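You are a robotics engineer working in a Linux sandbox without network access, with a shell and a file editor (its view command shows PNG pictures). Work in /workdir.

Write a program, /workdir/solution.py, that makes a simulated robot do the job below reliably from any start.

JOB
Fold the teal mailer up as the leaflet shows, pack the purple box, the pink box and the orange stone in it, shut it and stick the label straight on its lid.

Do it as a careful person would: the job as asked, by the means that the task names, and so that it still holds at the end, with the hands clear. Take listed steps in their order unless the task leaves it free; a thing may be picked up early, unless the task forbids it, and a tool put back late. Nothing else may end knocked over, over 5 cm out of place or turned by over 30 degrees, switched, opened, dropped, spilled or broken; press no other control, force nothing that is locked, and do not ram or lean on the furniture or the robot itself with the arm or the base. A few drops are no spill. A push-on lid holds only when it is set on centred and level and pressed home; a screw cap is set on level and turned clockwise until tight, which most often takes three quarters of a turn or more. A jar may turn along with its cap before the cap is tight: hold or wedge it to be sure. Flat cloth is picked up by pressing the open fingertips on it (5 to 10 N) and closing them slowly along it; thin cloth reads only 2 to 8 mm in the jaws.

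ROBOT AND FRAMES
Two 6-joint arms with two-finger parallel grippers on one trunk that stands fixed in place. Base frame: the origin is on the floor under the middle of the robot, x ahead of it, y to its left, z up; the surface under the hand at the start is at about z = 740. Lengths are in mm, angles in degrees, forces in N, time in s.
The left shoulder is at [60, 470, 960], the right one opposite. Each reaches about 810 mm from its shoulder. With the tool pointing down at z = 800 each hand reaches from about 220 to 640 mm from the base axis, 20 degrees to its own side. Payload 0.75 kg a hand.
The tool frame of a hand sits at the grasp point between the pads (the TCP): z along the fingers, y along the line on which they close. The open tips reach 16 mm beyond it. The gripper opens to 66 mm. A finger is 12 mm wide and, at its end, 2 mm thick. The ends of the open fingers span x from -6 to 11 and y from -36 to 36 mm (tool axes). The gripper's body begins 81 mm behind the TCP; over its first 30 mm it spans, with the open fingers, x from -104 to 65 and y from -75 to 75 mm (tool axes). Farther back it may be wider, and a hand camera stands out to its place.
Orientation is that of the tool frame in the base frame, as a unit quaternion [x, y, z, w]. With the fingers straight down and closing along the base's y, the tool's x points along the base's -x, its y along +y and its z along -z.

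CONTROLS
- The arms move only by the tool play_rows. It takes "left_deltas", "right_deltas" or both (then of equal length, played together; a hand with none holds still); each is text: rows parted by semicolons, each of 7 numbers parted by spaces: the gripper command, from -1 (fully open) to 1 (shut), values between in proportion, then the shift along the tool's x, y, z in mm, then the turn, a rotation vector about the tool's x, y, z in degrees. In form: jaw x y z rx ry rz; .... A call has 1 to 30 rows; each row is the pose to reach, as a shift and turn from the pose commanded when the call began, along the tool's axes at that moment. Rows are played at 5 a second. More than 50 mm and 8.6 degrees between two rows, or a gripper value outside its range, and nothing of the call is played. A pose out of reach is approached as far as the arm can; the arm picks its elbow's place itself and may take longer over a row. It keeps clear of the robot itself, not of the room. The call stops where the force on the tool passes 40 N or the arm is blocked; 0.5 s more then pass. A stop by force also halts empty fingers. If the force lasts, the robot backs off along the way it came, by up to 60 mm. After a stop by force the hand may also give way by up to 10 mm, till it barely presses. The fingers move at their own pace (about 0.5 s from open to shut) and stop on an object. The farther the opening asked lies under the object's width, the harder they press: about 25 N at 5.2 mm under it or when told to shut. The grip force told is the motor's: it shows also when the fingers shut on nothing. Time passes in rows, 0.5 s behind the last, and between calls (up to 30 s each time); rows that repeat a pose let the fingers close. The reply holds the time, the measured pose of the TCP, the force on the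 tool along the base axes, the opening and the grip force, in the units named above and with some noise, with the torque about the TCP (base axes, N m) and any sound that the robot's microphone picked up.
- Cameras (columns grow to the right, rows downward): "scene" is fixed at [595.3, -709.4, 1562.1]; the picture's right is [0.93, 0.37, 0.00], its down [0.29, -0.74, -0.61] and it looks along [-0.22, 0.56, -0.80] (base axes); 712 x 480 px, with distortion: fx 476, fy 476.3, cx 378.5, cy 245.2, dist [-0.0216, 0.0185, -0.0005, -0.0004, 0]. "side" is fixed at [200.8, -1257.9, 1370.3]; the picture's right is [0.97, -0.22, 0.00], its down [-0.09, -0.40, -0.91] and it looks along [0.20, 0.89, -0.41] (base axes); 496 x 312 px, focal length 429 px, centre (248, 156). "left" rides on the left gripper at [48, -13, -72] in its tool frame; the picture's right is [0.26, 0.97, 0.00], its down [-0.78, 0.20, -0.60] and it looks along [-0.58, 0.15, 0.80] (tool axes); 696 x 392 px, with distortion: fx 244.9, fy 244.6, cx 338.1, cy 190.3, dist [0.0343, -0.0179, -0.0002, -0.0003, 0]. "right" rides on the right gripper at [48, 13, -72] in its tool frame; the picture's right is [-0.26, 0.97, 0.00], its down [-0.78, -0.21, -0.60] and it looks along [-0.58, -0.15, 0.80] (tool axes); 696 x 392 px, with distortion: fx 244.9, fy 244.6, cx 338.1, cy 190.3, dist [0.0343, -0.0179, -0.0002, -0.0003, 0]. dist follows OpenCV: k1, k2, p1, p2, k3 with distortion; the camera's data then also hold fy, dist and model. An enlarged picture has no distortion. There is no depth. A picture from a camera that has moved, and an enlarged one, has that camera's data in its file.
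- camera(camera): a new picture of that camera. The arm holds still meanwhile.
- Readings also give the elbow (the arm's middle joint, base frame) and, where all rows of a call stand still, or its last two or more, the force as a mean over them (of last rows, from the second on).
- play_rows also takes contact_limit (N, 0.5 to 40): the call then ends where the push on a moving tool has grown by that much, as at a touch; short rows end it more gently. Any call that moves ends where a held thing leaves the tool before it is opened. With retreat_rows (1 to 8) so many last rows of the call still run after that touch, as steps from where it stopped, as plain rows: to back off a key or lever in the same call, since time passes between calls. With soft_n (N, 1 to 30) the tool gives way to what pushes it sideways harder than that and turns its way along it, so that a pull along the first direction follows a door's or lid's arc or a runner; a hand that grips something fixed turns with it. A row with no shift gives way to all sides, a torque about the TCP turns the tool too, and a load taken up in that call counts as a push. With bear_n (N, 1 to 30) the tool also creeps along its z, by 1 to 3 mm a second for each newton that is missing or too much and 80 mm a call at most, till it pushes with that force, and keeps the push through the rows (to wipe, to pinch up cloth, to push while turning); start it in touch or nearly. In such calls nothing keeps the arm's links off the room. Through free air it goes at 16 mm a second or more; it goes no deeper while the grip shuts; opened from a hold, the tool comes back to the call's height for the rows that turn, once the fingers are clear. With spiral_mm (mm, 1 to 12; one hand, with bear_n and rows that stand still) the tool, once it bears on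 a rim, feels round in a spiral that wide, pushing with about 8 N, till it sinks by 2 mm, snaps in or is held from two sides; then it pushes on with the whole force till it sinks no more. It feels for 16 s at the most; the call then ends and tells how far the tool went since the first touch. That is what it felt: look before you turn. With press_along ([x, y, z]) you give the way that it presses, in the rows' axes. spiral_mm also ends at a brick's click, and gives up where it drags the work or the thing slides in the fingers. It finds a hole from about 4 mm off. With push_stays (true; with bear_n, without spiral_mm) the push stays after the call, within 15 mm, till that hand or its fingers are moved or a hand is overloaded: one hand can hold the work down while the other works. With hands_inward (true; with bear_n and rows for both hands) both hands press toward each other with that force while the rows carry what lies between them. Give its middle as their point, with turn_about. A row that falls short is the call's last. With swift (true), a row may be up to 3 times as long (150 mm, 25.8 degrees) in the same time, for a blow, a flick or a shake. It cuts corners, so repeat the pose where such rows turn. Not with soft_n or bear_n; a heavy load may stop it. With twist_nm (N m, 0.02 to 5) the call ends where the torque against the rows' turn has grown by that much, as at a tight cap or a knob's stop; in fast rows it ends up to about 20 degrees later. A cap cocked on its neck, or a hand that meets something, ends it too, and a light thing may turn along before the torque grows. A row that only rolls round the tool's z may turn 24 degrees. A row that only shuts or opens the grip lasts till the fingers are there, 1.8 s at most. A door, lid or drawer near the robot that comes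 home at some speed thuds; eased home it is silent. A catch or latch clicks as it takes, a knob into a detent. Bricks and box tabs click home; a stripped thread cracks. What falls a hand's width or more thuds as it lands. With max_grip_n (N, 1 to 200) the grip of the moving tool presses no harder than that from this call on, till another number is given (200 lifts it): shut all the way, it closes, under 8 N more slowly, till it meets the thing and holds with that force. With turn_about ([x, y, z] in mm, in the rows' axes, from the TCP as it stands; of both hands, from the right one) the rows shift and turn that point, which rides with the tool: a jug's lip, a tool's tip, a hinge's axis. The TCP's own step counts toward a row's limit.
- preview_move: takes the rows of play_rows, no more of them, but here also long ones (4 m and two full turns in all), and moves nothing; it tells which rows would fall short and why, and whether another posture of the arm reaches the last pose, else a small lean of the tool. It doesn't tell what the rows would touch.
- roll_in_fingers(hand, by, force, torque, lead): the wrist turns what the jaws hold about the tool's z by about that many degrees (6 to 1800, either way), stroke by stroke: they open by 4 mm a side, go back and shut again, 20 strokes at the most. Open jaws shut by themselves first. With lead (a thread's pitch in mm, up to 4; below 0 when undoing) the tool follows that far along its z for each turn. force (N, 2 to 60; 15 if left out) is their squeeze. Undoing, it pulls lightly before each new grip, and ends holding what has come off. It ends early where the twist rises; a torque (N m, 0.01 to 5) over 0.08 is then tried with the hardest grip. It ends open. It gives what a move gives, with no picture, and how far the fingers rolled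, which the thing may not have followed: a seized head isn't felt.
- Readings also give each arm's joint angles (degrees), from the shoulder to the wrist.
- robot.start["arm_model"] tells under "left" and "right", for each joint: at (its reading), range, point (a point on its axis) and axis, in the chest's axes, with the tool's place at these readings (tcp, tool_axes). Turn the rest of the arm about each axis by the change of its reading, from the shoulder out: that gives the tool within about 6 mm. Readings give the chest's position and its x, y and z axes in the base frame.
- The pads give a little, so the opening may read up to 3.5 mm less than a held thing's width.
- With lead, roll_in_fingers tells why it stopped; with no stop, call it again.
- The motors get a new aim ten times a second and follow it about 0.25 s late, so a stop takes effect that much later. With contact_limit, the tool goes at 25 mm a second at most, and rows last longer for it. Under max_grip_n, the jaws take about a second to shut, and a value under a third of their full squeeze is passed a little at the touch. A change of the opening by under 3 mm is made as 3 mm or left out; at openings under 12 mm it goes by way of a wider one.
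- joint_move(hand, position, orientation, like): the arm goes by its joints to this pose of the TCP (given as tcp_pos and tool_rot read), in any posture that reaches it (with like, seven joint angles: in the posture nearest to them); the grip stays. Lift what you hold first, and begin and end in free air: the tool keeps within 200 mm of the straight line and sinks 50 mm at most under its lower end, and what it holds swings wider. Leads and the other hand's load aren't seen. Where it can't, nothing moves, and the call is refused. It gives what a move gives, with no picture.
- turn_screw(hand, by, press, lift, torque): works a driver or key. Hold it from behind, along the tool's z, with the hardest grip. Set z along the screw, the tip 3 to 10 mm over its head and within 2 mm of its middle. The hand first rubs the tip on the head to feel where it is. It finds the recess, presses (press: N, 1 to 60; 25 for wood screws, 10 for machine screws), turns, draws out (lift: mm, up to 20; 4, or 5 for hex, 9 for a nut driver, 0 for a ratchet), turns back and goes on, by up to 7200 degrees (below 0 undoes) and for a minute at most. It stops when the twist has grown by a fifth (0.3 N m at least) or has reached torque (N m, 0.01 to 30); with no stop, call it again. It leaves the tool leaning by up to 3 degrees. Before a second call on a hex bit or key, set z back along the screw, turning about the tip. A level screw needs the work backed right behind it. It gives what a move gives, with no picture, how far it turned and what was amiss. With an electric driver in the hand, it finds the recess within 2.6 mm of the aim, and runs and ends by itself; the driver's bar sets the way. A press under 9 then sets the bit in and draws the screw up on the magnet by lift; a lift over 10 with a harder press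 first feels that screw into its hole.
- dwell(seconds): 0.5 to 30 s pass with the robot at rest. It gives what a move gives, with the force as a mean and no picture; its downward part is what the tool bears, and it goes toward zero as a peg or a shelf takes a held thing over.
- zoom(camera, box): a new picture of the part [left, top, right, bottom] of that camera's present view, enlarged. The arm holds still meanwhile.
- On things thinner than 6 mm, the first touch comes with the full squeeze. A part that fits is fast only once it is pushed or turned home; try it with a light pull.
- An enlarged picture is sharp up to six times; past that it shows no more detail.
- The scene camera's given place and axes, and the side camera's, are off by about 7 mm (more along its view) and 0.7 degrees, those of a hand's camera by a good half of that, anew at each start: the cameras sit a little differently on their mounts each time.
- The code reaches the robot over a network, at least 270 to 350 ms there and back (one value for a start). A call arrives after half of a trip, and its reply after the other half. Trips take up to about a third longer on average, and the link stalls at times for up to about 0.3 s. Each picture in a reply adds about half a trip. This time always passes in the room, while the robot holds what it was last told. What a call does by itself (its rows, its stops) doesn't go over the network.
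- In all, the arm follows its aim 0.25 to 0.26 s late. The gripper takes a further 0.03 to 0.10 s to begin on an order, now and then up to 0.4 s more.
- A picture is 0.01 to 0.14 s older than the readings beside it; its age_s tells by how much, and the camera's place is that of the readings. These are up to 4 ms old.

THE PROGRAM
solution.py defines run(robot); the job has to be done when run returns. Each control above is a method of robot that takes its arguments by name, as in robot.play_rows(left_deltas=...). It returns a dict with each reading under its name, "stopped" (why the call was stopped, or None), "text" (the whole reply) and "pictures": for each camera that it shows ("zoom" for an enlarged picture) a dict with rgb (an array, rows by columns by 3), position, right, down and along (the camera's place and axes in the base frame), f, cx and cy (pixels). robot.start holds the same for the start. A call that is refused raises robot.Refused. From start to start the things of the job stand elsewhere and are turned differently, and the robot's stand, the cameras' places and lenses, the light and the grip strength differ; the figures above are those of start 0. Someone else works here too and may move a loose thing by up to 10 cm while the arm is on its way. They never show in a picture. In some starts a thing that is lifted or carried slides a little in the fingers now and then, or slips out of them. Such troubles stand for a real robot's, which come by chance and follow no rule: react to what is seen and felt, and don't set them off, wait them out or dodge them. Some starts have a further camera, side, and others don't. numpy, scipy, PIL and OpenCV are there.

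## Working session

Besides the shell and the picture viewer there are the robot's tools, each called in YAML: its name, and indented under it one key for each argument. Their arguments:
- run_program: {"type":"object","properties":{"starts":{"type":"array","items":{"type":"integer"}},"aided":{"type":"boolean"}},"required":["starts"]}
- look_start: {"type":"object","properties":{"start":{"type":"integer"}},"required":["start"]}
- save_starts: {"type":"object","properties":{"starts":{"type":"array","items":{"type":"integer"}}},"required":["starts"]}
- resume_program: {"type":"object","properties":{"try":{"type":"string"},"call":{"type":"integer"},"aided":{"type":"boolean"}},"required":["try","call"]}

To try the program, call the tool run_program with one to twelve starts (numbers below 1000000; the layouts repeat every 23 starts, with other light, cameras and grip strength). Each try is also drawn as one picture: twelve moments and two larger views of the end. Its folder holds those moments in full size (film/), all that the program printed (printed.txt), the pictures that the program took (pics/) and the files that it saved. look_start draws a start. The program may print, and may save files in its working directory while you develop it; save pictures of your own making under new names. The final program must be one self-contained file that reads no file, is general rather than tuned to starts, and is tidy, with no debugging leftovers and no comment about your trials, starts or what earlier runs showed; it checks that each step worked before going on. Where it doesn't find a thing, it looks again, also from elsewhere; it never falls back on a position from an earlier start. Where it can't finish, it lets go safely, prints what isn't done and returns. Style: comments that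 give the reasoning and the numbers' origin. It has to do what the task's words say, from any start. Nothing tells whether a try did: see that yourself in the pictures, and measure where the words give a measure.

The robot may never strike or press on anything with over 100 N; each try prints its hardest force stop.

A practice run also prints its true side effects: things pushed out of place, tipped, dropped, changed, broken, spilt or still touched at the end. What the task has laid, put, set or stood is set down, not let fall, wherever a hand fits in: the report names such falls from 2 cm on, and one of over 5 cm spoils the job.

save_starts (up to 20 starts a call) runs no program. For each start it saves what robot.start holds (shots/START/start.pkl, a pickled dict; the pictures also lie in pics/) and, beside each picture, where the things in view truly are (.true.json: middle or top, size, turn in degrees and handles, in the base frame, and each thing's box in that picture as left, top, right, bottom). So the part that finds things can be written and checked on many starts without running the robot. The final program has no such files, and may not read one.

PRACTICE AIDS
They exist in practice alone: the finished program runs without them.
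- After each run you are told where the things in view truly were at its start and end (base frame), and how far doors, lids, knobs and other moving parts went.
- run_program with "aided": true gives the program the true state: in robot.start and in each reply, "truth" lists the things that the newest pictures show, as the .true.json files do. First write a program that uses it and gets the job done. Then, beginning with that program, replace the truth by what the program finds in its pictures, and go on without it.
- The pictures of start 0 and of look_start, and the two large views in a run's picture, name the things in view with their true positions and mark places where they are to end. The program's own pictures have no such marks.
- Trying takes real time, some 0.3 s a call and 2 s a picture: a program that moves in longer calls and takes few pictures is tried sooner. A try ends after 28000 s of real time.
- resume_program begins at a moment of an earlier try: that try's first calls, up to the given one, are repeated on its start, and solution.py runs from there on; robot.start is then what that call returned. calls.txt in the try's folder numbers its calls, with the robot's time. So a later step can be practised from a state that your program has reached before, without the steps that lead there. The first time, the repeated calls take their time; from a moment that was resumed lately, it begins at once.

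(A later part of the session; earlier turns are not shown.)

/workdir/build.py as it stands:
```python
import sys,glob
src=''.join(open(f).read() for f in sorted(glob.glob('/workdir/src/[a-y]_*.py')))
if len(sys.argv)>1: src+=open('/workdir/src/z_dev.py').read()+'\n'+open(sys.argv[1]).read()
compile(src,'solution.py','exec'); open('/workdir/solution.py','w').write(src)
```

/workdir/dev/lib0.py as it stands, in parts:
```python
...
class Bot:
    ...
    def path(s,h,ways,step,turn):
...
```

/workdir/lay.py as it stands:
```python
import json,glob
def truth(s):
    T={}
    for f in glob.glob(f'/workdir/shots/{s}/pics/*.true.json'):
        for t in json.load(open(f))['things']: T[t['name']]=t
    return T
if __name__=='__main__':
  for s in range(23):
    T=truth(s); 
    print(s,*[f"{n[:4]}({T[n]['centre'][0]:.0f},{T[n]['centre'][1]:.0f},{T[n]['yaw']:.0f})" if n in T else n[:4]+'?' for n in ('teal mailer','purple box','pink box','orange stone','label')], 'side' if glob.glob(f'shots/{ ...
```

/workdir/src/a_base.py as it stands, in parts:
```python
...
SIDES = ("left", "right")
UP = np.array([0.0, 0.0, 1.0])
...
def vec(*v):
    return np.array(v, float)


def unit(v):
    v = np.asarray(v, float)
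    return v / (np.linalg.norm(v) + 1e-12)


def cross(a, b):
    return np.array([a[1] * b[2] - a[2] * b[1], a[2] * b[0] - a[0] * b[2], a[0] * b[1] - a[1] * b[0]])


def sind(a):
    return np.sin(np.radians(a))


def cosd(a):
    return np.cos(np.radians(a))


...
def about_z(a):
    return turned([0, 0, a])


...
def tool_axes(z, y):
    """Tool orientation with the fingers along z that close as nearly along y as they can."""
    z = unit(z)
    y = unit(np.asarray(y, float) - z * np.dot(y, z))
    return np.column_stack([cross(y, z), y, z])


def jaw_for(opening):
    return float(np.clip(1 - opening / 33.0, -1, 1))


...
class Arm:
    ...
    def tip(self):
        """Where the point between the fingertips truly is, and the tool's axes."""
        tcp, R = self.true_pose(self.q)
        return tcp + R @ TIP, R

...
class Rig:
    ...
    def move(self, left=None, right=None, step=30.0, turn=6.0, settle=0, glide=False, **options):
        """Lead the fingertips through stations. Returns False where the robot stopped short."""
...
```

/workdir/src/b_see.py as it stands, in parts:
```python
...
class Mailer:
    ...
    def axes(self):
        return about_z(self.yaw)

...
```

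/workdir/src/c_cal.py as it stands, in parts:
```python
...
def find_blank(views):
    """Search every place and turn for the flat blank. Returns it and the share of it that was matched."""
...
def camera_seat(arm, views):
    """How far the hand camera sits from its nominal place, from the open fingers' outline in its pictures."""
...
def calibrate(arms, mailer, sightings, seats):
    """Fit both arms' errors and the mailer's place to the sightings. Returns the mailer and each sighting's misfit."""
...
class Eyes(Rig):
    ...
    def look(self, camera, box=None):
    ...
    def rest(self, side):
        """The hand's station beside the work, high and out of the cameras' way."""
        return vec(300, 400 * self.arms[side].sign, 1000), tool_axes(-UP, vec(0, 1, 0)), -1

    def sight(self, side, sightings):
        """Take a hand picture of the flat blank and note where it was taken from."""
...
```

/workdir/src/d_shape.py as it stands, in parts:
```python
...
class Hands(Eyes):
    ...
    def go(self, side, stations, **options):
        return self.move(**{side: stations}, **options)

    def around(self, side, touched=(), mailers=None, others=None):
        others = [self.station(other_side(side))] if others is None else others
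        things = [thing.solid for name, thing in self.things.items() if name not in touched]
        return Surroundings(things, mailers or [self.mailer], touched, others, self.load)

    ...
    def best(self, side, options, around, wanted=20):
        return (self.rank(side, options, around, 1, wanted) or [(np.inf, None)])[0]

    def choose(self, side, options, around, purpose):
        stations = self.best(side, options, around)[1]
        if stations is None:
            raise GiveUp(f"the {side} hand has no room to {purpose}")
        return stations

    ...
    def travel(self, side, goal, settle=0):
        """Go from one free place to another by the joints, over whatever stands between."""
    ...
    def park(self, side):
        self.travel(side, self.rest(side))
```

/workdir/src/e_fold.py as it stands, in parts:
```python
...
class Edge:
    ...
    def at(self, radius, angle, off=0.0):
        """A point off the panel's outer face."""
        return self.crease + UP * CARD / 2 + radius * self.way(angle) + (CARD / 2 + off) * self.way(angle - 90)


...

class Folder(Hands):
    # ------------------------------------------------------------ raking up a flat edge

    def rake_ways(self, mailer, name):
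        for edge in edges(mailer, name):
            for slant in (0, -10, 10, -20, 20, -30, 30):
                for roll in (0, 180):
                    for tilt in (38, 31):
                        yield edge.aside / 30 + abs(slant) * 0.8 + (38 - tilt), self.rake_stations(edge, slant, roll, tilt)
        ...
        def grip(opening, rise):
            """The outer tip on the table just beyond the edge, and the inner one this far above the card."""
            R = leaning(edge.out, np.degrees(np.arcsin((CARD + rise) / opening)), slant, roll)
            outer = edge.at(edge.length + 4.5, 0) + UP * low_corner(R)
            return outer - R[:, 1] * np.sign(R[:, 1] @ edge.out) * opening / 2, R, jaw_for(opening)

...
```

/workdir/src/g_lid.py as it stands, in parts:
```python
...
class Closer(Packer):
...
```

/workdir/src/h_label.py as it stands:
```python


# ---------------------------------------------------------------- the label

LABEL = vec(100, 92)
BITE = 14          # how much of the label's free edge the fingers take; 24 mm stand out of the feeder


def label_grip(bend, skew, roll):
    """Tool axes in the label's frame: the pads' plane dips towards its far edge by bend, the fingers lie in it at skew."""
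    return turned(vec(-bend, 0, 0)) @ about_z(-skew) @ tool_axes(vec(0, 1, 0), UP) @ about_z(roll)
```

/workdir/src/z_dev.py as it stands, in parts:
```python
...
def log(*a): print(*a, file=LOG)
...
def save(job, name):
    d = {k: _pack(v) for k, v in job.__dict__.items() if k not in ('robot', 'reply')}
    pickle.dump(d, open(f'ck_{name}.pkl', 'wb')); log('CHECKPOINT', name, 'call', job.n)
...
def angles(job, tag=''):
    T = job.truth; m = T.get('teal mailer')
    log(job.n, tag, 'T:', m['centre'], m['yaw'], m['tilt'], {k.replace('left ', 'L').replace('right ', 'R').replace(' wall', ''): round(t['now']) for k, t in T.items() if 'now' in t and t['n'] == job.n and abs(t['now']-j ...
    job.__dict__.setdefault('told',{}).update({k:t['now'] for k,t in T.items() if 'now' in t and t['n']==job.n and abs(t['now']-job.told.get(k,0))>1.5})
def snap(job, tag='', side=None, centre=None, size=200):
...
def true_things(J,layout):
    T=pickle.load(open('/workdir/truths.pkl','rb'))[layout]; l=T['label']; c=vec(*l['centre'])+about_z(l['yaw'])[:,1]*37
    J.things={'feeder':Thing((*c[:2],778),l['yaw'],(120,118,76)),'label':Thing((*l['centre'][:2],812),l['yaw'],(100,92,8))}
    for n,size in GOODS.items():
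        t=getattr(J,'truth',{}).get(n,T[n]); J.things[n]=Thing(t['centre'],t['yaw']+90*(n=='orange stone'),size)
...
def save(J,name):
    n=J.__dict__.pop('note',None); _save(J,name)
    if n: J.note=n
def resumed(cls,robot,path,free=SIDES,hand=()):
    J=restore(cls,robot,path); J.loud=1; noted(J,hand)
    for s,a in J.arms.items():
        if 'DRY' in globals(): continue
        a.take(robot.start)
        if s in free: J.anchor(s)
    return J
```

```bash
cd /workdir && W=260 ./L 4 420
```

```text
/workdir/runs/072_start22
{'label': None, 'label feeder': None, 'right inner wall': 85.1, 'right wall top': 94.2, 'left inner wall': 86.3, 'right outer wall': 89.5, 'left wall top': 93.0, 'mailer leaflet': None, 'left outer wall': 89.5, 'left lid wing': 90.6, 'right lid wing': 91.1}
409 start T: [426.0, 2.0, 741.0] -83.0 0 {}
    label {'centre': [342.0, -363.0, 815.0], 'size': [100.0, 92.0, 0.0], 'yaw': -90.0, 'tilt': 0, 'foot_top_z': [814.0, 816.0], 'n': 409}
   plan take the label r room 31 at [ 368. -162.   76.] z [-0.83, 0.35, -0.43] x [-0.5, -0.4, 0.7] gap 18 n 2
411 above T: [426.0, 2.0, 741.0] -83.0 0 {}
    label {'centre': [342.0, -363.0, 815.0], 'size': [100.0, 92.0, 0.0], 'yaw': -90.0, 'tilt': 0, 'foot_top_z': [814.0, 816.0], 'n': 411}
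414 at T: [426.0, 2.0, 741.0] -83.0 0 {'back': 91}
    label {'centre': [342.0, -363.0, 815.0], 'size': [100.0, 92.0, 0.0], 'yaw': -90.0, 'tilt': 0, 'foot_top_z': [814.0, 816.0], 'n': 414}
415 at T: [426.0, 2.0, 741.0] -83.0 0 {}
    label {'centre': [342.0, -363.0, 815.0], 'size': [100.0, 92.0, 0.0], 'yaw': -90.0, 'tilt': 0, 'foot_top_z': [814.0, 816.0], 'n': 415}
opening 9.2
417 pinch T: [426.0, 2.0, 741.0] -83.0 0 {}
    label {'centre': [343.0, -363.0, 817.0], 'size': [100.0, 92.0, 0.0], 'yaw': -90.0, 'tilt': 0, 'foot_top_z': [814.0, 820.0], 'n': 417}
418 pinch T: [426.0, 2.0, 741.0] -83.0 0 {}
    label {'centre': [343.0, -363.0, 817.0], 'size': [100.0, 92.0, 0.0], 'yaw': -90.0, 'tilt': 0, 'foot_top_z': [814.0, 820.0], 'n': 418}
CHECKPOINT pinched call 418
-15 opening 4.8 [2.2 1.4 5.1] 5.4573638089846215
420 pull T: [426.0, 2.0, 741.0] -83.0 0 {}
    label {'centre': [343.0, -363.0, 822.0], 'size': [100.0, 92.0, 0.0], 'yaw': -90.0, 'tilt': 0, 'foot_top_z': [814.0, 829.0], 'n': 420}
421 pull T: [426.0, 2.0, 741.0] -83.0 0 {}
    label {'centre': [343.0, -363.0, 822.0], 'size': [100.0, 92.0, 0.0], 'yaw': -90.0, 'tilt': 0, 'foot_top_z': [814.0, 829.0], 'n': 421}
-40 opening 2.8 [12.6  4.2 -2.5] 11.050800423020538
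423 pull T: [426.0, 2.0, 741.0] -83.0 0 {}
    label {'centre': [336.0, -364.0, 823.0], 'size': [100.0, 92.0, 0.0], 'yaw': -87.0, 'tilt': 0, 'foot_top_z': [814.0, 833.0], 'n': 423}
424 pull T: [426.0, 2.0, 741.0] -83.0 0 {}
    label {'centre': [336.0, -364.0, 823.0], 'size': [100.0, 92.0, 0.0], 'yaw': -87.0, 'tilt': 0, 'foot_top_z': [814.0, 832.0], 'n': 424}
-80 opening 0.2 [  7.9  -1.7 -12.5] 6.802911506546968
426 pull T: [426.0, 2.0, 741.0] -83.0 0 {}
    label {'centre': [307.0, -368.0, 828.0], 'size': [100.0, 92.0, 0.0], 'yaw': -89.0, 'tilt': 0, 'foot_top_z': [814.0, 842.0], 'n': 426}
427 pull T: [426.0, 2.0, 741.0] -83.0 0 {}
    label {'centre': [307.0, -368.0, 828.0], 'size': [100.0, 92.0, 0.0], 'yaw': -89.0, 'tilt': 0, 'foot_top_z': [814.0, 842.0], 'n': 427}
  ! 428 ['stopped in row 3 (right hand): the held thing left the tool; the commanded pose is now the measured one'] {}
-80 opening 0.0 [-0.4  0.  -3.7] 1.8337296894956898
432 pull T: [426.0, 2.0, 741.0] -83.0 0 {}
    label {'centre': [304.0, -368.0, 815.0], 'size': [100.0, 92.0, 0.0], 'yaw': -89.0, 'tilt': 0, 'foot_top_z': [814.0, 816.0], 'n': 432}
433 pull T: [426.0, 2.0, 741.0] -83.0 0 {}
    label {'centre': [304.0, -368.0, 815.0], 'size': [100.0, 92.0, 0.0], 'yaw': -89.0, 'tilt': 0, 'foot_top_z': [814.0, 816.0], 'n': 433}
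CHECKPOINT peeled call 433
```

View /workdir/m.png

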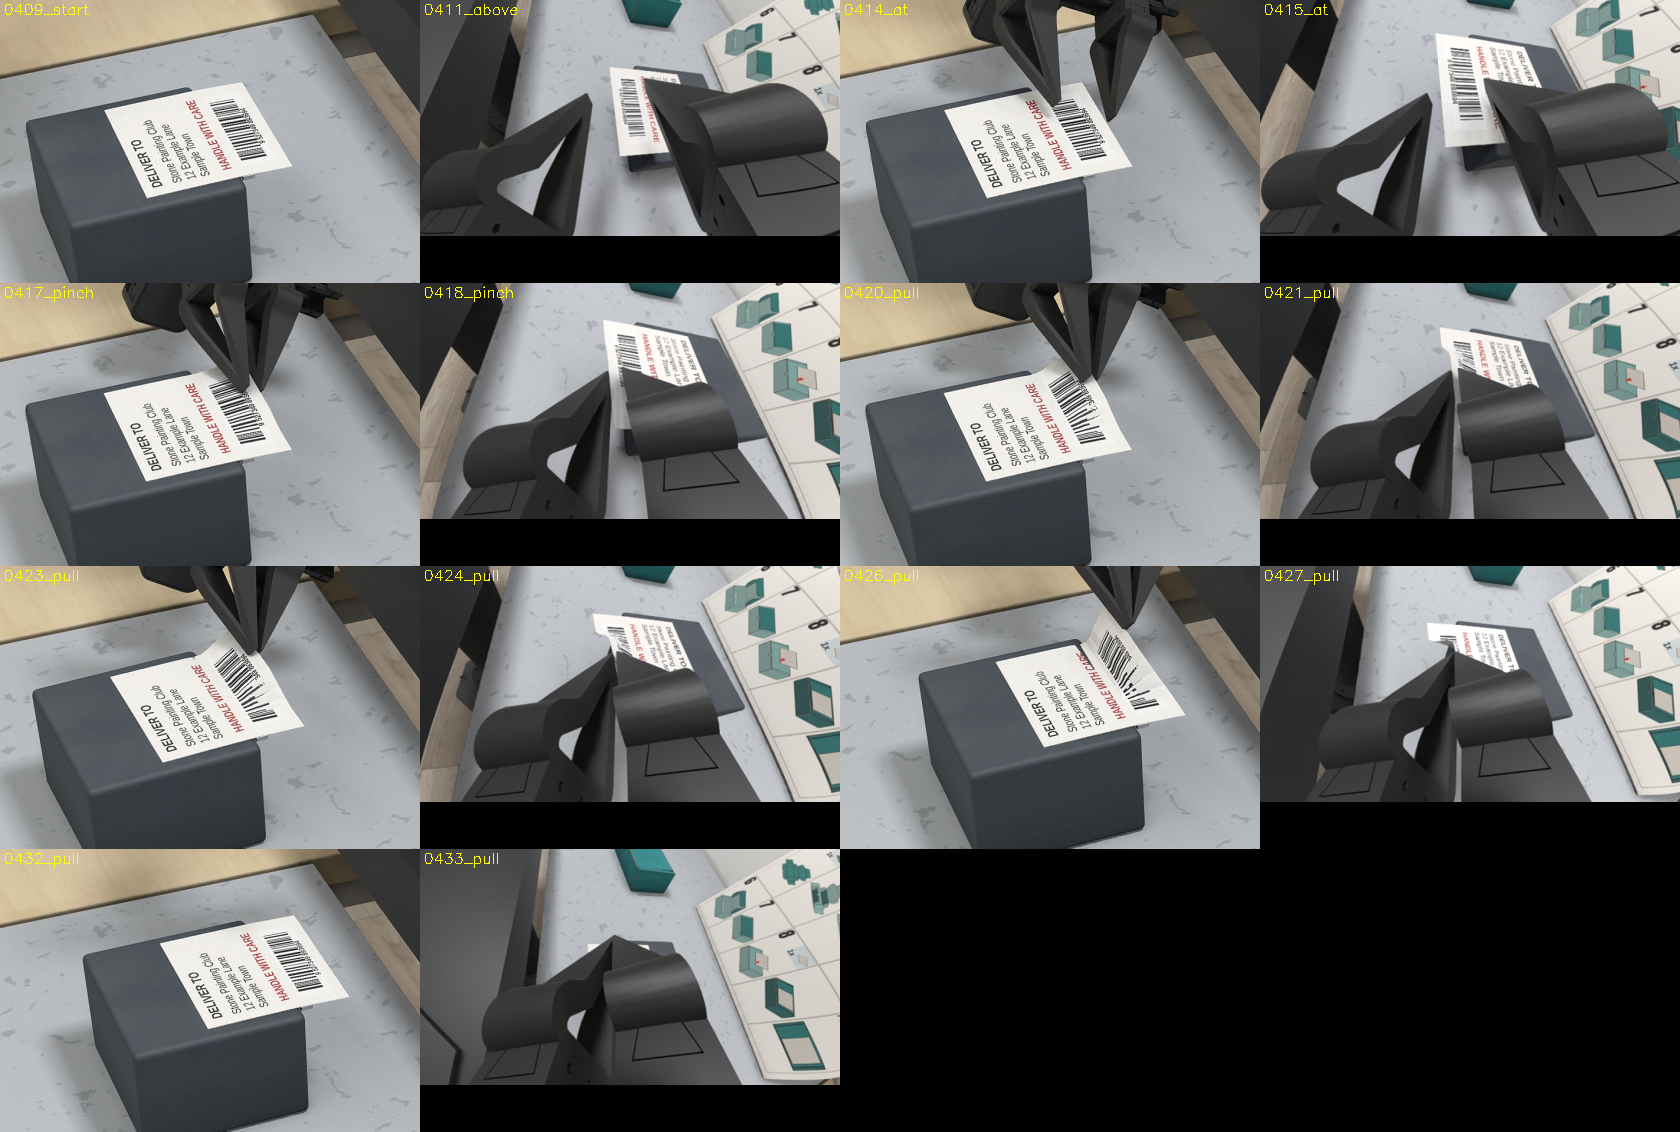

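```bash
cd /workdir/runs/072_start22 && python3 ../../mont.py 2 800 s/0417_pinch.png s/0420_pull.png s/0423_pull.png s/0426_pull.png; ls ../../m.png m.png 2>/dev/null; cat ../../mont.py
```

```text
../../m.png
import sys,cv2,numpy as np,glob
# mont.py cols width files...
cols=int(sys.argv[1]); w=int(sys.argv[2]); fs=sys.argv[3:]
ims=[]
for f in fs:
    i=cv2.imread(f); i=cv2.resize(i,(w,int(i.shape[0]*w/i.shape[1])),interpolation=cv2.INTER_AREA)
    cv2.putText(i,f.split('/')[-1][:-4],(3,14),0,.5,(0,255,255),1); ims.append(i)
rows=[]
for k in range(0,len(ims),cols):
    r=ims[k:k+cols]; h=max(i.shape[0] for i in r)
    r=[np.pad(i,((0,h-i.shape[0]),(0,0),(0,0))) for i in r]+[np.zeros((h,w,3),np.uint8)]*(cols-len(r))
    rows.append(np.hstack(r))
cv2.imwrite('/workdir/m.png',np.vstack(rows))
```

View /workdir/m.png

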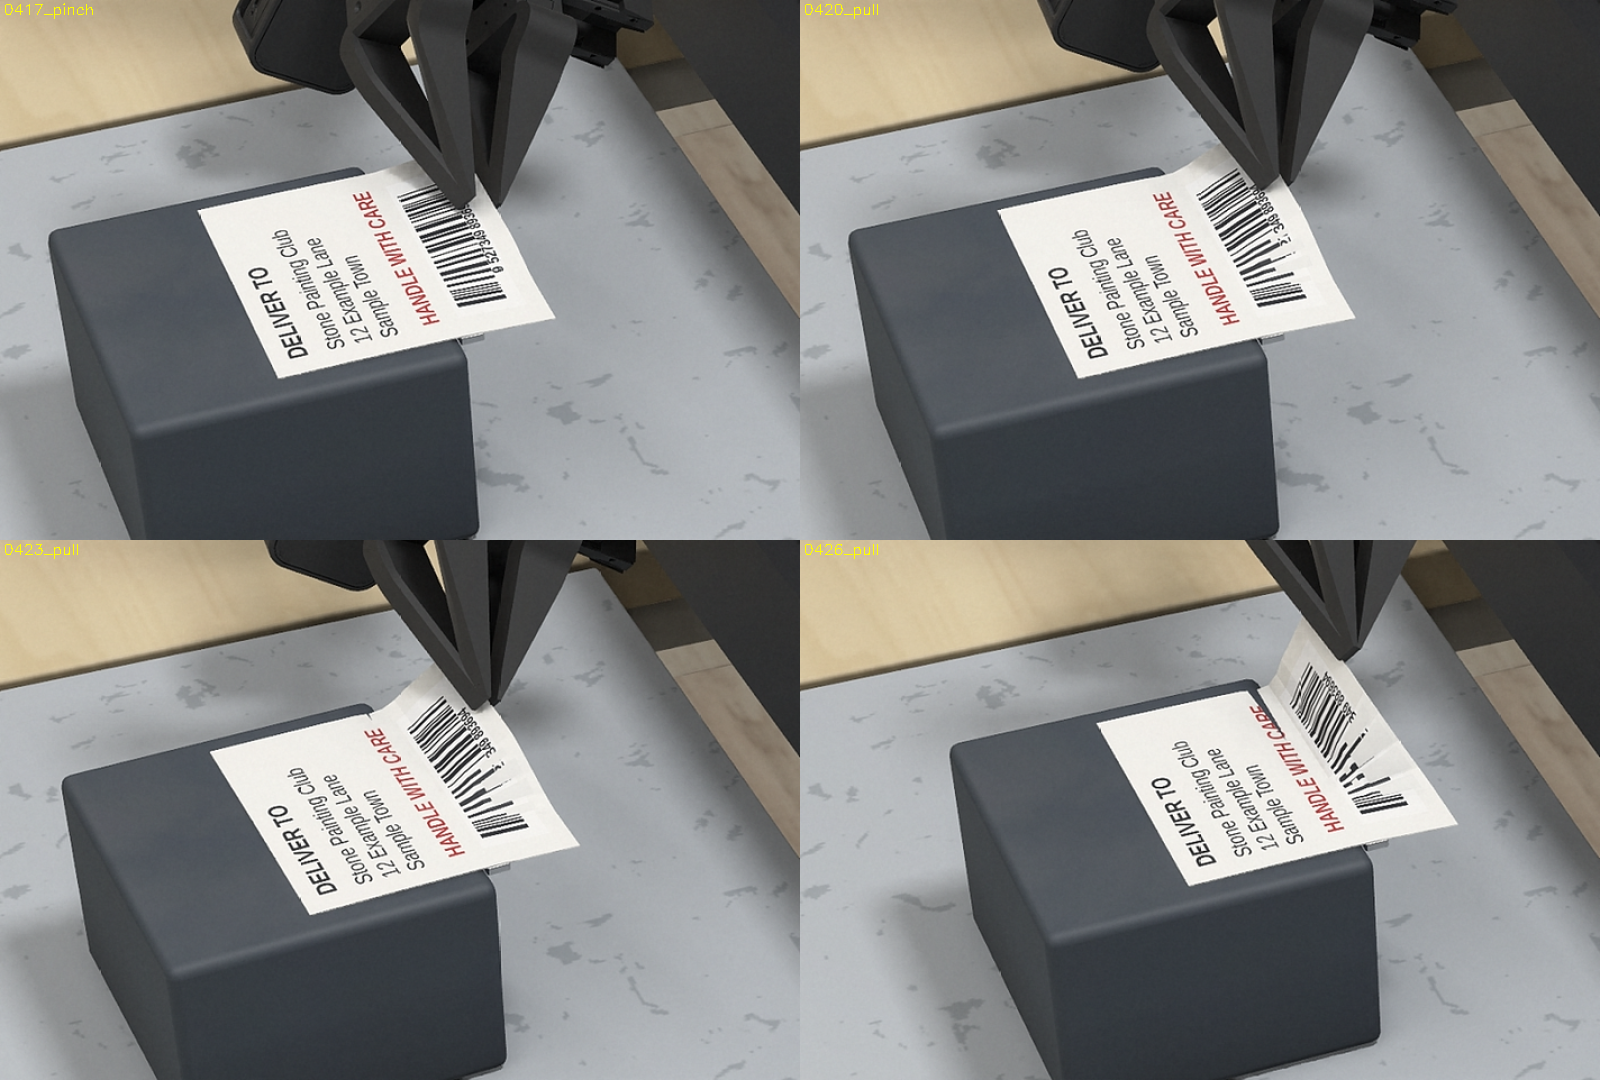

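```bash
cd /workdir && cat > x.py <<'E'
def lab(J,tag,c,size=130,side=None):
    snap(J,tag,side,centre=c,size=size)
    t=J.truth.get('label'); 
    if t and not side: log('    label',t['centre'],t['yaw'],t['tilt'],t['foot_top_z'],t['size'], J.truth['label feeder']['centre'])
def run(robot):
    J=resumed(Closer,robot,'070_start22/ck_shut.pkl')
    J.mailer.angles.update(lid=90,flap=90)
    l=J.things['label']; side='right'; arm=J.arms[side]
    c=vec(*l.middle[:2],815)
    def ways():
        for b,sk,roll in itertools.product((45,52,60),(-60,-45,-30),(0,180)):
            R=l.axes@label_grip(b,sk,roll); d=l.axes@vec(0,cosd(b),-sind(b)); tip=c+l.axes@vec(0,-14,0)-14*d
            yield (b-45)/3+abs(sk)/10,[(tip-d*45,R,jaw_for(56)),(tip+d*7,R,jaw_for(56)),(tip+d*7,R,jaw_for(40)),(tip,R,jaw_for(0))]
    above,*path,grip=J.choose(side,ways(),J.around(side,['label','feeder']),'take the label')
    J.travel(side,above,settle=1)
    J.go(side,path[:1],step=8,settle=1); lab(J,'at',c); lab(J,'at',c,side=side)
    J.go(side,path[1:]+[grip]*3,step=5,glide=True,max_grip_n=200); log('opening',arm.opening); lab(J,'pinch',c); lab(J,'pinch',c,side=side)
    save(J,'pinched')
    for y,z in ((-19,16),(-12,22),(-4,32),(8,44),(20,56),(32,68),(44,82),(44,100)):
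        try: J.go(side,[(c+l.axes@vec(0,y,z),grip[1])],step=5,free=False)
        except GiveUp as e: log(e)
        log(y,z,'opening',arm.opening,l.axes.T@arm.force,l.axes.T@(arm.tip()[0]-c)); lab(J,'pull',c)
    save(J,'peeled')
E
python3 build.py x.py && python3 dry.py 22 -v| grep -v "label \[" | grep -v opening
```

```text
dry run ok
   plan take the label r room 31 at [ 350. -145.   81.] z [-0.83, 0.35, -0.43] x [-0.5, -0.4, 0.7] gap 23 n 4
CHECKPOINT pinched call 412
CHECKPOINT peeled call 428
```

resume_program:
  try: "070_start22"
  call: 405
  aided: true

```text
start 22: the program ran to its end; ended at 1005 s after 26 calls; force stops 0; side effects: parcel label feed tipped; parcel label is still touched; picture: runs/073_start22/film.png
truly, at the start (base frame, mm): teal mailer middle [352.0, -22.0, 741.0], turned -92.0 degrees; purple box middle [481.0, 242.0, 748.0], turned -166.0 degrees; teal mailer inside top [356.0, -22.0, 743.0], turned -92.0 degrees; pink box middle [259.0, -388.0, 748.0], turned -93.0 degrees; orange stone middle [404.0, -512.0, 749.0], turned -100.0 degrees; label middle [342.0, -363.0, 815.0], turned -90.0 degrees; label feeder middle [379.0, -364.0, 777.0], turned -90.0 degrees; teal mailer right inner wall middle [347.0, -209.0, 741.0], turned to 0.0 degrees (shut 90.0, open 0.0); teal mailer front wall middle [271.0, -20.0, 741.0], turned to -0.0 degrees (shut 90.0, open 0.0); teal mailer right wall top middle [348.0, -177.0, 741.0], turned to 0.0 degrees (shut 90.0, open 0.0); teal mailer left front ear middle [275.0, 93.0, 741.0], turned to -0.0 degrees (shut 90.0, open 0.0); teal mailer left outer wall middle [355.0, 100.0, 741.0], turned to -0.0 degrees (shut 90.0, open 0.0); teal mailer right outer wall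 middle [349.0, -145.0, 741.0], turned to -0.0 degrees (shut 90.0, open 0.0); teal mailer left wall top middle [356.0, 133.0, 741.0], turned to 0.0 degrees (shut 90.0, open 0.0); teal mailer right front ear middle [269.0, -133.0, 741.0], turned to -0.0 degrees (shut 90.0, open 0.0); teal mailer back wall middle [434.0, -24.0, 741.0], turned to -0.0 degrees (shut 90.0, open 0.0)
truly, at the end (base frame, mm): label middle [393.0, -366.0, 865.0], turned -90.0 degrees; label feeder middle [386.0, -366.0, 811.0], turned -90.0 degrees; mailer leaflet middle [668.0, -341.0, 873.0], turned -94.0 degrees; teal mailer right wall top middle [436.0, -88.0, 799.0], turned to 94.2 degrees (shut 90.0, open 0.0); teal mailer right outer wall middle [437.0, -91.0, 771.0], turned to 89.5 degrees (shut 90.0, open 0.0); teal mailer right inner wall middle [436.0, -84.0, 771.0], turned to 85.1 degrees (shut 90.0, open 0.0); teal mailer right lid wing middle [436.0, -79.0, 776.0], turned to 91.1 degrees (shut 90.0, open 0.0); teal mailer left wall top middle [415.0, 92.0, 799.0], turned to 93.0 degrees (shut 90.0, open 0.0); teal mailer front wall middle [373.0, -4.0, 770.0], turned to 89.3 degrees (shut 90.0, open 0.0); teal mailer tuck flap middle [376.0, -4.0, 769.0], turned to 88.1 degrees (shut 90.0, open 0.0); teal mailer lid middle [426.0, 2.0, 797.0], turned to 91.5 degrees (shut 90.0, open 0.0); teal mailer left outer wall middle [415.0, 95.0, 771.0], turned to 89.5 degrees (shut 90.0, open 0.0); teal mailer left inner wall middle [416.0, 88.0, 771.0], turned to 86.3 degrees (shut 90.0, open 0.0); teal mailer left lid wing middle [417.0, 83.0, 776.0], turned to 90.6 degrees (shut 90.0, open 0.0); teal mailer back wall middle [477.0, 8.0, 771.0], turned to 91.1 degrees (shut 90.0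, open 0.0)
truly, parts that move: teal mailer right inner wall turns from 90 (shut) to 0 (open) degrees: 0 at the start, 0 to 85.1 on the way, 85.1 at the end; teal mailer front wall turns from 90 (shut) to 0 (open) degrees: -0 at the start, -0 to 89.3 on the way, 89.3 at the end; teal mailer right wall top turns from 90 (shut) to 0 (open) degrees: 0 at the start, 0 to 94.2 on the way, 94.2 at the end; teal mailer left front ear turns from 90 (shut) to 0 (open) degrees: -0 at the start, -0 to -0 on the way, -0 at the end; teal mailer left outer wall turns from 90 (shut) to 0 (open) degrees: -0 at the start, -0 to 89.5 on the way, 89.5 at the end; teal mailer right outer wall turns from 90 (shut) to 0 (open) degrees: -0 at the start, -0 to 89.5 on the way, 89.5 at the end; teal mailer left wall top turns from 90 (shut) to 0 (open) degrees: 0 at the start, 0 to 93 on the way, 93 at the end; teal mailer right front ear turns from 90 (shut) to 0 (open) degrees: -0 at the start, -0 to -0 on the way, -0 at the end
```

```bash
cd /workdir && W=260 ./L 4 420
```

```text
/workdir/runs/073_start22
   plan take the label r room 31 at [ 350. -145.   81.] z [-0.83, 0.35, -0.43] x [-0.5, -0.4, 0.7] gap 23 n 4
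411 at T: [426.0, 2.0, 741.0] -83.0 0 {'back': 91}
    label [342.0, -363.0, 815.0] -90.0 0 [814.0, 816.0] [100.0, 92.0, 0.0] [379.0, -364.0, 777.0]
412 at T: [426.0, 2.0, 741.0] -83.0 0 {}
opening 0.0
414 pinch T: [426.0, 2.0, 741.0] -83.0 0 {}
    label [343.0, -363.0, 828.0] -90.0 0 [814.0, 842.0] [100.0, 92.0, 0.0] [379.0, -363.0, 777.0]
415 pinch T: [426.0, 2.0, 741.0] -83.0 0 {}
CHECKPOINT pinched call 415
-19 16 opening 0.0 [  0.2  -0.6 -10.3] [ -1.8 -21.7  13.2]
417 pull T: [426.0, 2.0, 741.0] -83.0 0 {}
    label [343.0, -363.0, 829.0] -90.0 0 [814.0, 843.0] [100.0, 92.0, 0.0] [379.0, -363.0, 777.0]
-12 22 opening 0.0 [  1.2  -5.5 -12.7] [ -1.3 -19.1  16.3]
419 pull T: [426.0, 2.0, 741.0] -83.0 0 {}
    label [344.0, -363.0, 831.0] -90.0 1 [816.0, 845.0] [100.0, 92.0, 0.0] [380.0, -363.0, 779.0]
-4 32 opening 0.0 [  2.7  -5.6 -10.4] [ -1.3 -12.3  26.6]
421 pull T: [426.0, 2.0, 741.0] -83.0 0 {}
    label [351.0, -363.0, 837.0] -90.0 6 [820.0, 854.0] [100.0, 92.0, 0.0] [384.0, -364.0, 783.0]
8 44 opening 0.0 [ 1.2 -6.6 -7.7] [-2.  -0.9 39.4]
423 pull T: [426.0, 2.0, 741.0] -83.0 0 {}
    label [362.0, -363.0, 845.0] -90.0 13 [824.0, 866.0] [100.0, 92.0, 0.0] [389.0, -364.0, 790.0]
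20 56 opening 0.0 [  0.3  -3.  -10.7] [-1.8 12.7 51.4]
425 pull T: [426.0, 2.0, 741.0] -83.0 0 {}
    label [375.0, -363.0, 853.0] -90.0 21 [828.0, 878.0] [100.0, 92.0, 0.0] [396.0, -364.0, 796.0]
32 68 opening 0.0 [ -0.1  -0.7 -13.8] [-2.  26.6 61.6]
427 pull T: [426.0, 2.0, 741.0] -83.0 0 {}
    label [389.0, -364.0, 858.0] -90.0 28 [830.0, 887.0] [100.0, 92.0, 0.0] [404.0, -364.0, 801.0]
44 82 opening 0.0 [ -0.6   1.4 -19.8] [-1.4 37.4 70.3]
429 pull T: [426.0, 2.0, 741.0] -83.0 0 {}
    label [400.0, -364.0, 862.0] -90.0 34 [830.0, 893.0] [100.0, 92.0, 0.0] [409.0, -364.0, 804.0]
44 100 opening 0.0 [  0.7   1.  -28.1] [ 0.1 34.8 80.9]
431 pull T: [426.0, 2.0, 741.0] -83.0 0 {}
    label [393.0, -366.0, 864.0] -90.0 56 [824.0, 904.0] [100.0, 92.0, 0.0] [382.0, -366.0, 811.0]
CHECKPOINT peeled call 431
```

View /workdir/m.png

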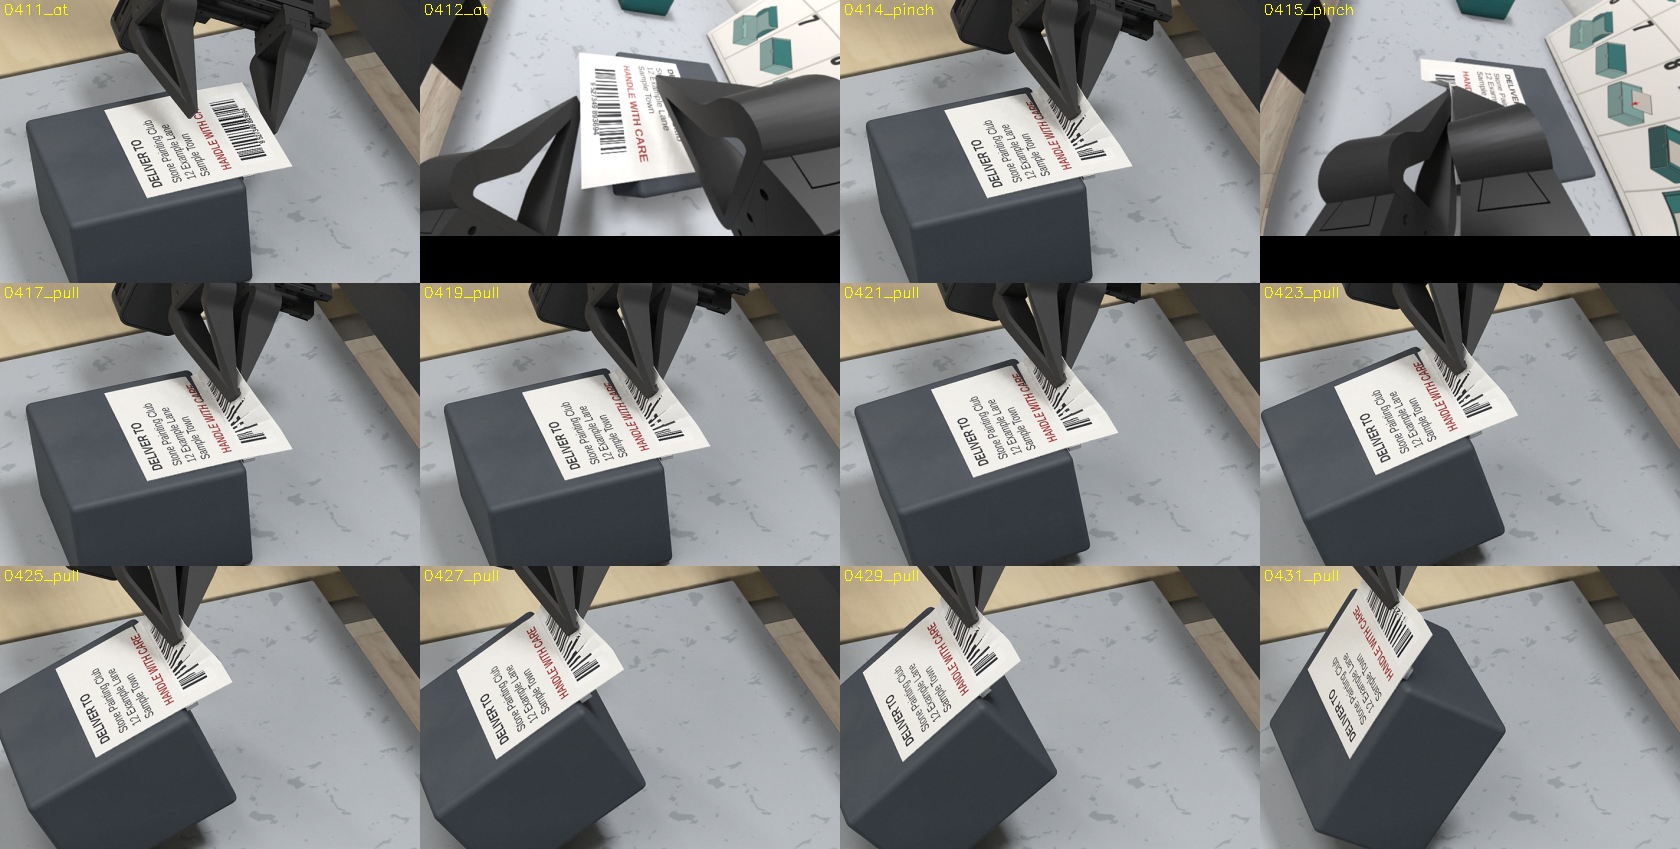

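```bash
cd /workdir && sed -n '/^def run/,$p' runs/008_start22/solution.py; cat runs/008_start22/log.txt 2>/dev/null | head -50; cat runs/008_start22/printed.txt | head -40; python3 lay.py
```

```text
def run(robot):
    J=Eyes(robot)
    J.move(left=[J.rest('left')],right=[J.rest('right')],step=40,turn=7)
    v=J.look('scene'); J.mailer,sc=find_blank([v]); log(J.mailer.x,J.mailer.y,J.mailer.yaw,sc)
    S=[]; seats={}
    for side in SIDES:
        a=J.arms[side]; s=a.sign; views=[]
        c=J.mailer.at(0,20,0); out=unit(np.r_[(c-a.points[0])[:2],0]); lat=cross(UP,out)*s
        # back from centre, height, lean out, lean across, roll
        for back,h,lo,la,roll in [(90,230,5,0,0),(60,150,15,-20,40),(60,110,35,-25,0),(20,110,35,25,10),(50,120,10,30,-50),(40,100,25,0,-100),(-10,100,15,-30,90),(-20,90,30,10,150),(100,90,0,0,50)]:
            z=unit(-UP+out*np.tan(np.radians(lo))+lat*np.tan(np.radians(la)))
            R=tool_axes(z,cross(UP,out))@turned([0,0,s*roll])
            try: J.move(**{side:[(c-out*back+UP*h,R)]},step=40,turn=7)
            except GiveUp as e: log(e); continue
            t=time.time(); v,fit=J.sight(side,S); views.append(v)
            if len(views)==3: seats[side]=camera_seat(a,views)
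            if len(views)<=3: J.mailer,mis=calibrate(J.arms,J.mailer,S,seats)
            log(side,fit['good'],round(fit['share'],2),a.q.round(),a.tip()[0]-a.aim()[0],round(time.time()-t,1))
        seats[side]=camera_seat(a,views)
        J.mailer,mis=calibrate(J.arms,J.mailer,S,seats)
        log(side,mis,a.error.round(2).tolist(),a.trail.round(2).tolist())
        J.move(**{side:[(c-out*100+UP*200,R),J.rest(side)]},step=40,turn=7)
    log(J.mailer.x,J.mailer.y,J.mailer.yaw)
    snap(J,'cal'); save(J,'cal')
365.0 -25.0 -92.0 1.2665611575853493
left 219 0.97 [57. 26. 67.  1. 82. -0.] [-4.6  0.4 -0. ] 1.4
left 187 0.98 [ 48.  30.  79.  25.  60. -61.] [-0.2 -1.7 -0.4] 1.3
left 177 0.98 [ 46.  27. 101.  54.  33. -59.] [ 0.   1.4 -1.5] 1.2
left 127 0.91 [ 67.  33.  90. -48.  36.  41.] [-1.9  0.2 -0.1] 0.9
left 165 0.94 [ 68.  41.  70. -33.  70.  76.] [ 1.3  1.4 -1.8] 0.8
left 170 0.92 [ 56.  30.  90.   1.  34. 100.] [-0.4  0.8 -2. ] 1.0
the left hand cannot reach [390. -34. 840.]
the left hand cannot reach [396. -42. 830.]
left 189 0.94 [ 57.  35.  80.   0.  65. -50.] [-0.9  0.4 -0.9] 1.0
left [0.9 0.6 0.3 0.8 0.7 0.5 0.5] [-0.0, 0.87, -0.81, -0.68, 0.74, -1.28, 0.0, 0.0, -0.0, 0.03, 0.02, 0.26, 0.04, 0.03, -0.09, -0.17, -0.19, -0.03, -0.0, -0.0, 2.65, -0.04, 0.03, -0.0, -3.97, 5.32, 2.54, 0.44, 0.01, -0.33] [[-0.18, -1.01, -0.66, -0.46, -0.49, -0.37], [0.18, 0.66, 0.63, 0.43, 0.27, 0.21]]
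right 230 0.99 [55. 16. 83. -0. 76.  0.] [-1.8  0.1 -3.2] 1.3
right 165 0.99 [ 46.  23.  94.  25.  55. -65.] [ 1.3 -2.1 -3.2] 1.5
right 173 0.95 [ 43.  21. 112.  61.  31. -70.] [ 1.1 -1.5 -1.6] 1.5
right 143 0.92 [ 66.  26. 103. -56.  33.  49.] [ 1.2 -0.6 -0.1] 1.0
right 173 0.95 [ 68.  32.  85. -35.  65.  80.] [ 0.1 -1.2 -1.7] 0.8
right 183 0.93 [ 55.  23. 103.  -0.  28.  99.] [ 0.7 -2.6 -3.2] 1.1
the right hand cannot reach [378. -18. 840.]
the right hand cannot reach [383. -10. 830.]
right 206 1.0 [ 55.  27.  94.  -1.  59. -51.] [-0.1 -2.4 -1.2] 1.0
right [0.9 0.6 0.3 0.8 0.7 0.5 0.5 0.9 1.  0.6 0.7 0.3 0.8 0.7] [0.15, 0.49, -0.61, -0.45, 0.56, 1.19, 0.0, 0.0, -0.0, -0.09, 0.09, -0.08, -0.03, -0.02, -0.1, -0.09, -0.21, -0.05, -0.26, -3.91, 0.93, 0.08, 0.06, 0.02, 0.74, 4.17, -3.82, -0.84, 0.28, 0.58] [[-0.11, -1.06, -0.52, -0.37, -0.55, -0.52], [0.2, 0.4, 0.63, 0.59, 0.25, 0.26]]
351.4517310113552 -22.041685409207467 -91.68374617399833
34 cal T: [352.0, -22.0, 741.0] -92.0 0 {}
CHECKPOINT cal call 34
0 teal(381,49,-98) purp(580,199,20) pink(355,-234,34) oran(581,-182,150) labe(453,-355,-90) side
1 teal(351,30,-58) purp(395,362,-48) pink(281,-380,-35) oran(314,-218,92) labe(472,-249,-108) side
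2 teal(399,59,-20) purp(297,378,162) pink(260,-95,17) oran(294,-320,62) labe(442,-296,-88) side
3 teal(376,25,-98) purp(508,326,2) pink(448,-295,95) oran(545,-173,-21) labe(529,-357,-110) side
4 teal(301,-17,-107) purp(244,231,1) pink(230,-417,86) oran(429,-262,146) labe(331,-420,-68) side
5 teal(394,-1,12) purp(337,313,18) pink(319,-443,2) oran(356,-308,-178) labe(438,-372,-74) side
6 teal(424,191,-52) purp(380,442,-11) pink(350,-108,-104) oran(436,-104,-16) labe(427,-298,-99) side
7 teal(303,18,-108) purp(400,328,-10) pink(293,-352,-120) oran(288,-235,48) labe(408,-267,-109) side
8 teal(323,133,-91) purp(458,416,160) pink(297,-286,-3) oran(535,-92,90) labe(421,-211,-90) side
9 teal(437,146,69) purp(372,387,77) pink(305,-273,-58) oran(419,-168,-131) labe(422,-352,-85) side
10 teal(344,-70,-93) purp(391,240,153) pink(262,-416,25) oran(324,-319,-69) labe(447,-293,-100) side
11 teal(446,136,117) purp(401,390,118) pink(369,-229,36) oran(436,-375,-9) labe(542,-172,-80) side
12 teal(325,-34,-79) purp(369,262,164) pink(334,-389,-89) oran(340,-503,-156) labe(474,-346,-102) side
13 teal(348,19,-62) purp(394,367,179) pink(472,-389,47) oran(338,-230,-71) labe(494,-239,-88) side
14 teal(290,113,-97) purp(358,374,8) pink(250,-313,132) oran(405,-95,164) labe(346,-230,-98) side
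15 teal(362,59,-66) purp(357,342,98) pink(302,-375,-5) oran(325,-241,-36) labe(490,-303,-64) side
16 teal(411,126,-68) purp(503,397,-157) pink(421,-117,-25) oran(579,-117,106) labe(515,-282,-84) side
17 teal(343,92,-67) purp(541,377,-80) pink(330,-287,38) oran(330,-158,5) labe(493,-103,-88) side
18 teal(358,-63,-100) purp(313,223,40) pink(338,-461,-130) oran(319,-571,-67) labe(430,-477,-97) side
19 teal(365,91,-89) purp(353,401,27) pink(457,-286,51) oran(309,-181,44) labe(477,-117,-101) side
20 teal(345,138,52) purp(347,383,129) pink(371,-79,-77) oran(351,-309,-117) labe(443,-279,-85) side
21 teal(319,-85,-80) purp(374,215,131) pink(237,-374,144) oran(352,-450,-17) labe(455,-327,-90) side
22 teal(352,-22,-92) purp(481,242,-166) pink(259,-388,-93) oran(404,-512,-100) labe(342,-363,-90) side
```

```bash
cd /workdir && cat build.py L; mv src/h_label.py src/i_label.py; mv src/g_lid.py src/h_lid.py; mv src/f_pack.py src/g_pack.py; mv src/e_fold.py src/f_fold.py; sed -i 's/^class Folder(Hands)/class Folder(Surveyor)/' src/f_fold.py
cat > src/e_survey.py <<'E'


# ---------------------------------------------------------------- getting to know the scene

class Surveyor(Hands):
    def calibrate_arm(self, side, sightings, seats):
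        """Look at the flat blank from postures like those of the work, and fit the arm's errors to what is seen."""
        arm, views = self.arms[side], []
        middle = self.mailer.at(0, 20, 0)
        out = unit((middle - arm.points[0]) * (1, 1, 0))
        across = cross(UP, out) * arm.sign
        # How far short of the blank's middle and how high the fingertips are, their lean out and across, and their roll.
        for short, height, lean, slant, roll in ((90, 230, 5, 0, 0), (60, 150, 15, -20, 40), (60, 110, 35, -25, 0), (20, 110, 35, 25, 10),
                                                 (50, 120, 10, 30, -50), (40, 100, 25, 0, -100), (100, 90, 0, 0, 50)):
            R = tool_axes(out * np.tan(np.radians(lean)) + across * np.tan(np.radians(slant)) - UP, cross(UP, out)) @ about_z(arm.sign * roll)
            options = [(abs(more), [(middle - out * (short + more) + UP * height, R, -1)]) for more in range(-60, 200, 20)]
            stations = self.best(side, options, self.around(side))[1]
            if stations:
                self.travel(side, stations[0])
                views.append(self.sight(side, sightings)[0])
                if len(views) >= 3:
                    seats[side] = camera_seat(arm, views)
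                self.mailer, misfit = calibrate(self.arms, self.mailer, sightings, seats)
        log(side, misfit, arm.error.round(1).tolist())
        self.park(side)
E
cat > x.py <<'E'
def run(robot):
    J=Closer(robot); J.loud=1
    J.move(left=[J.rest('left')],right=[J.rest('right')],step=40,turn=7)
    v=J.look('scene'); J.mailer,sc=find_blank([v]); log(J.mailer.x,J.mailer.y,J.mailer.yaw,sc)
    S=[]; seats={}
    for side in SIDES: J.calibrate_arm(side,S,seats)
    log(J.mailer.x,J.mailer.y,J.mailer.yaw)
    true_things(J,0); snap(J,'cal'); save(J,'cal')
    l=J.things['label']; c=vec(*l.middle[:2],815)
    snap(J,'label',centre=c,size=100)
    side='right'
    def ways():
        for b,sk,roll in itertools.product((20,),(-15,15,0),(0,180)):
            R=l.axes@label_grip(b,sk,roll); d=l.axes@vec(0,cosd(b),-sind(b)); tip=c+l.axes@vec(0,-14,0)-14*d
            yield abs(sk)/10,[(tip-d*45,R,jaw_for(56)),(tip+d*7,R,jaw_for(56))]
    above,_=J.choose(side,ways(),J.around(side,['label','feeder']),'take the label')
    J.travel(side,above,settle=1); snap(J,'above',side); snap(J,'above',centre=c,size=150); save(J,'above')
E
python3 build.py x.py && python3 dry.py 0 -v | cut -c1-200
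```

```text
import sys,glob
src=''.join(open(f).read() for f in sorted(glob.glob('/workdir/src/[a-y]_*.py')))
if len(sys.argv)>1: src+=open('/workdir/src/z_dev.py').read()+'\n'+open(sys.argv[1]).read()
compile(src,'solution.py','exec'); open('/workdir/solution.py','w').write(src)
#!/bin/bash
# last run: log + montage of snaps
d=$(ls -d /workdir/runs/* | tail -1); echo $d; cat $d/log.txt | cut -c1-${W:-330}; tail -5 $d/printed.txt
ls $d/s/*.png >/dev/null 2>&1 && python3 /workdir/mont.py ${1:-4} ${2:-400} $d/s/*.png
390.0 60.0 -100.0 1.1694149536932459
left [0.1] [0.0, 0.1, 0.5, 0.2, 5.1, 0.0, 0.0, 0.0, 0.0, -0.0, 0.1, 0.0, 0.0, 0.0, 0.0, 0.0, 0.0, 0.0, 0.0, -0.0, 6.7, 0.0, 0.0, 0.0, -1.6, -0.4, -5.7, 0.0, 0.1, -0.0]
right [0.5 0.7] [-11.1, -1.0, -0.8, -6.0, 5.2, 42.7, 0.0, -0.0, -0.0, -0.0, 0.1, 0.0, 0.0, 0.0, 0.0, 0.0, 0.0, 0.0, 4.6, 3.3, 8.4, -0.0, -0.1, -1.2, -5.1, -1.8, 1.9, 0.2, -0.0, 0.8]
426.9699355628118 165.97019158430965 -96.53034370045133
CHECKPOINT cal call 30
3 c 2 room 49@0 q [  65.   29.  150. -103.   64.   39.] z [0.15, 0.93, -0.33] x [1.0, -0.1, 0.1] {}
2 c 2 room 45@0 q [  64.   29.  150. -104.   65. -141.] z [0.15, 0.93, -0.33] x [-1.0, 0.1, -0.1] {}
5 c 0 room 3@0 q [  56.   28.  159. -131.   69.   51.] z [-0.11, 0.93, -0.34] x [1.0, 0.1, 0.0] {}
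4 c 0 room 0@0 q [  54.   28.  159. -132.   69. -128.] z [-0.11, 0.93, -0.34] x [-1.0, -0.1, 0.0] {}
1 c 2 room -21@0 q [  36.   31.  164. -165.   78.   55.] z [-0.36, 0.87, -0.33] x [0.9, 0.4, -0.1] {}
0 c 2 room -21@0 q [  34.   31.  164. -167.   78. -126.] z [-0.36, 0.87, -0.33] x [-0.9, -0.4, 0.1] {}
Traceback (most recent call last):
  File "/workdir/dry.py", line 28, in <module>
    try: G['run'](Fake()); print('dry run ok')
         ~~~~~~~~^^^^^^^^
  File "/workdir/solution.py", line 1865, in run
    above,_=J.choose(side,ways(),J.around(side,['label','feeder']),'take the label')
            ~~~~~~~~^^^^^^^^^^^^^^^^^^^^^^^^^^^^^^^^^^^^^^^^^^^^^^^^^^^^^^^^^^^^^^^^
  File "/workdir/solution.py", line 1816, in _why
    try: return _choose2(self,side,options,around,purpose)
                ~~~~~~~~^^^^^^^^^^^^^^^^^^^^^^^^^^^^^^^^^^
  File "/workdir/solution.py", line 1794, in _logged
    st=_choose(self,side,options,around,purpose); log('   plan',purpose,brief(self,side,st),'gap',round(min(around.clearance(s) for s in some(st))),'n',len(st)); return st
  File "/workdir/solution.py", line 968, in choose
    raise GiveUp(f"the {side} hand has no room to {purpose}")
<run_path>.GiveUp: the right hand has no room to take the label
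```

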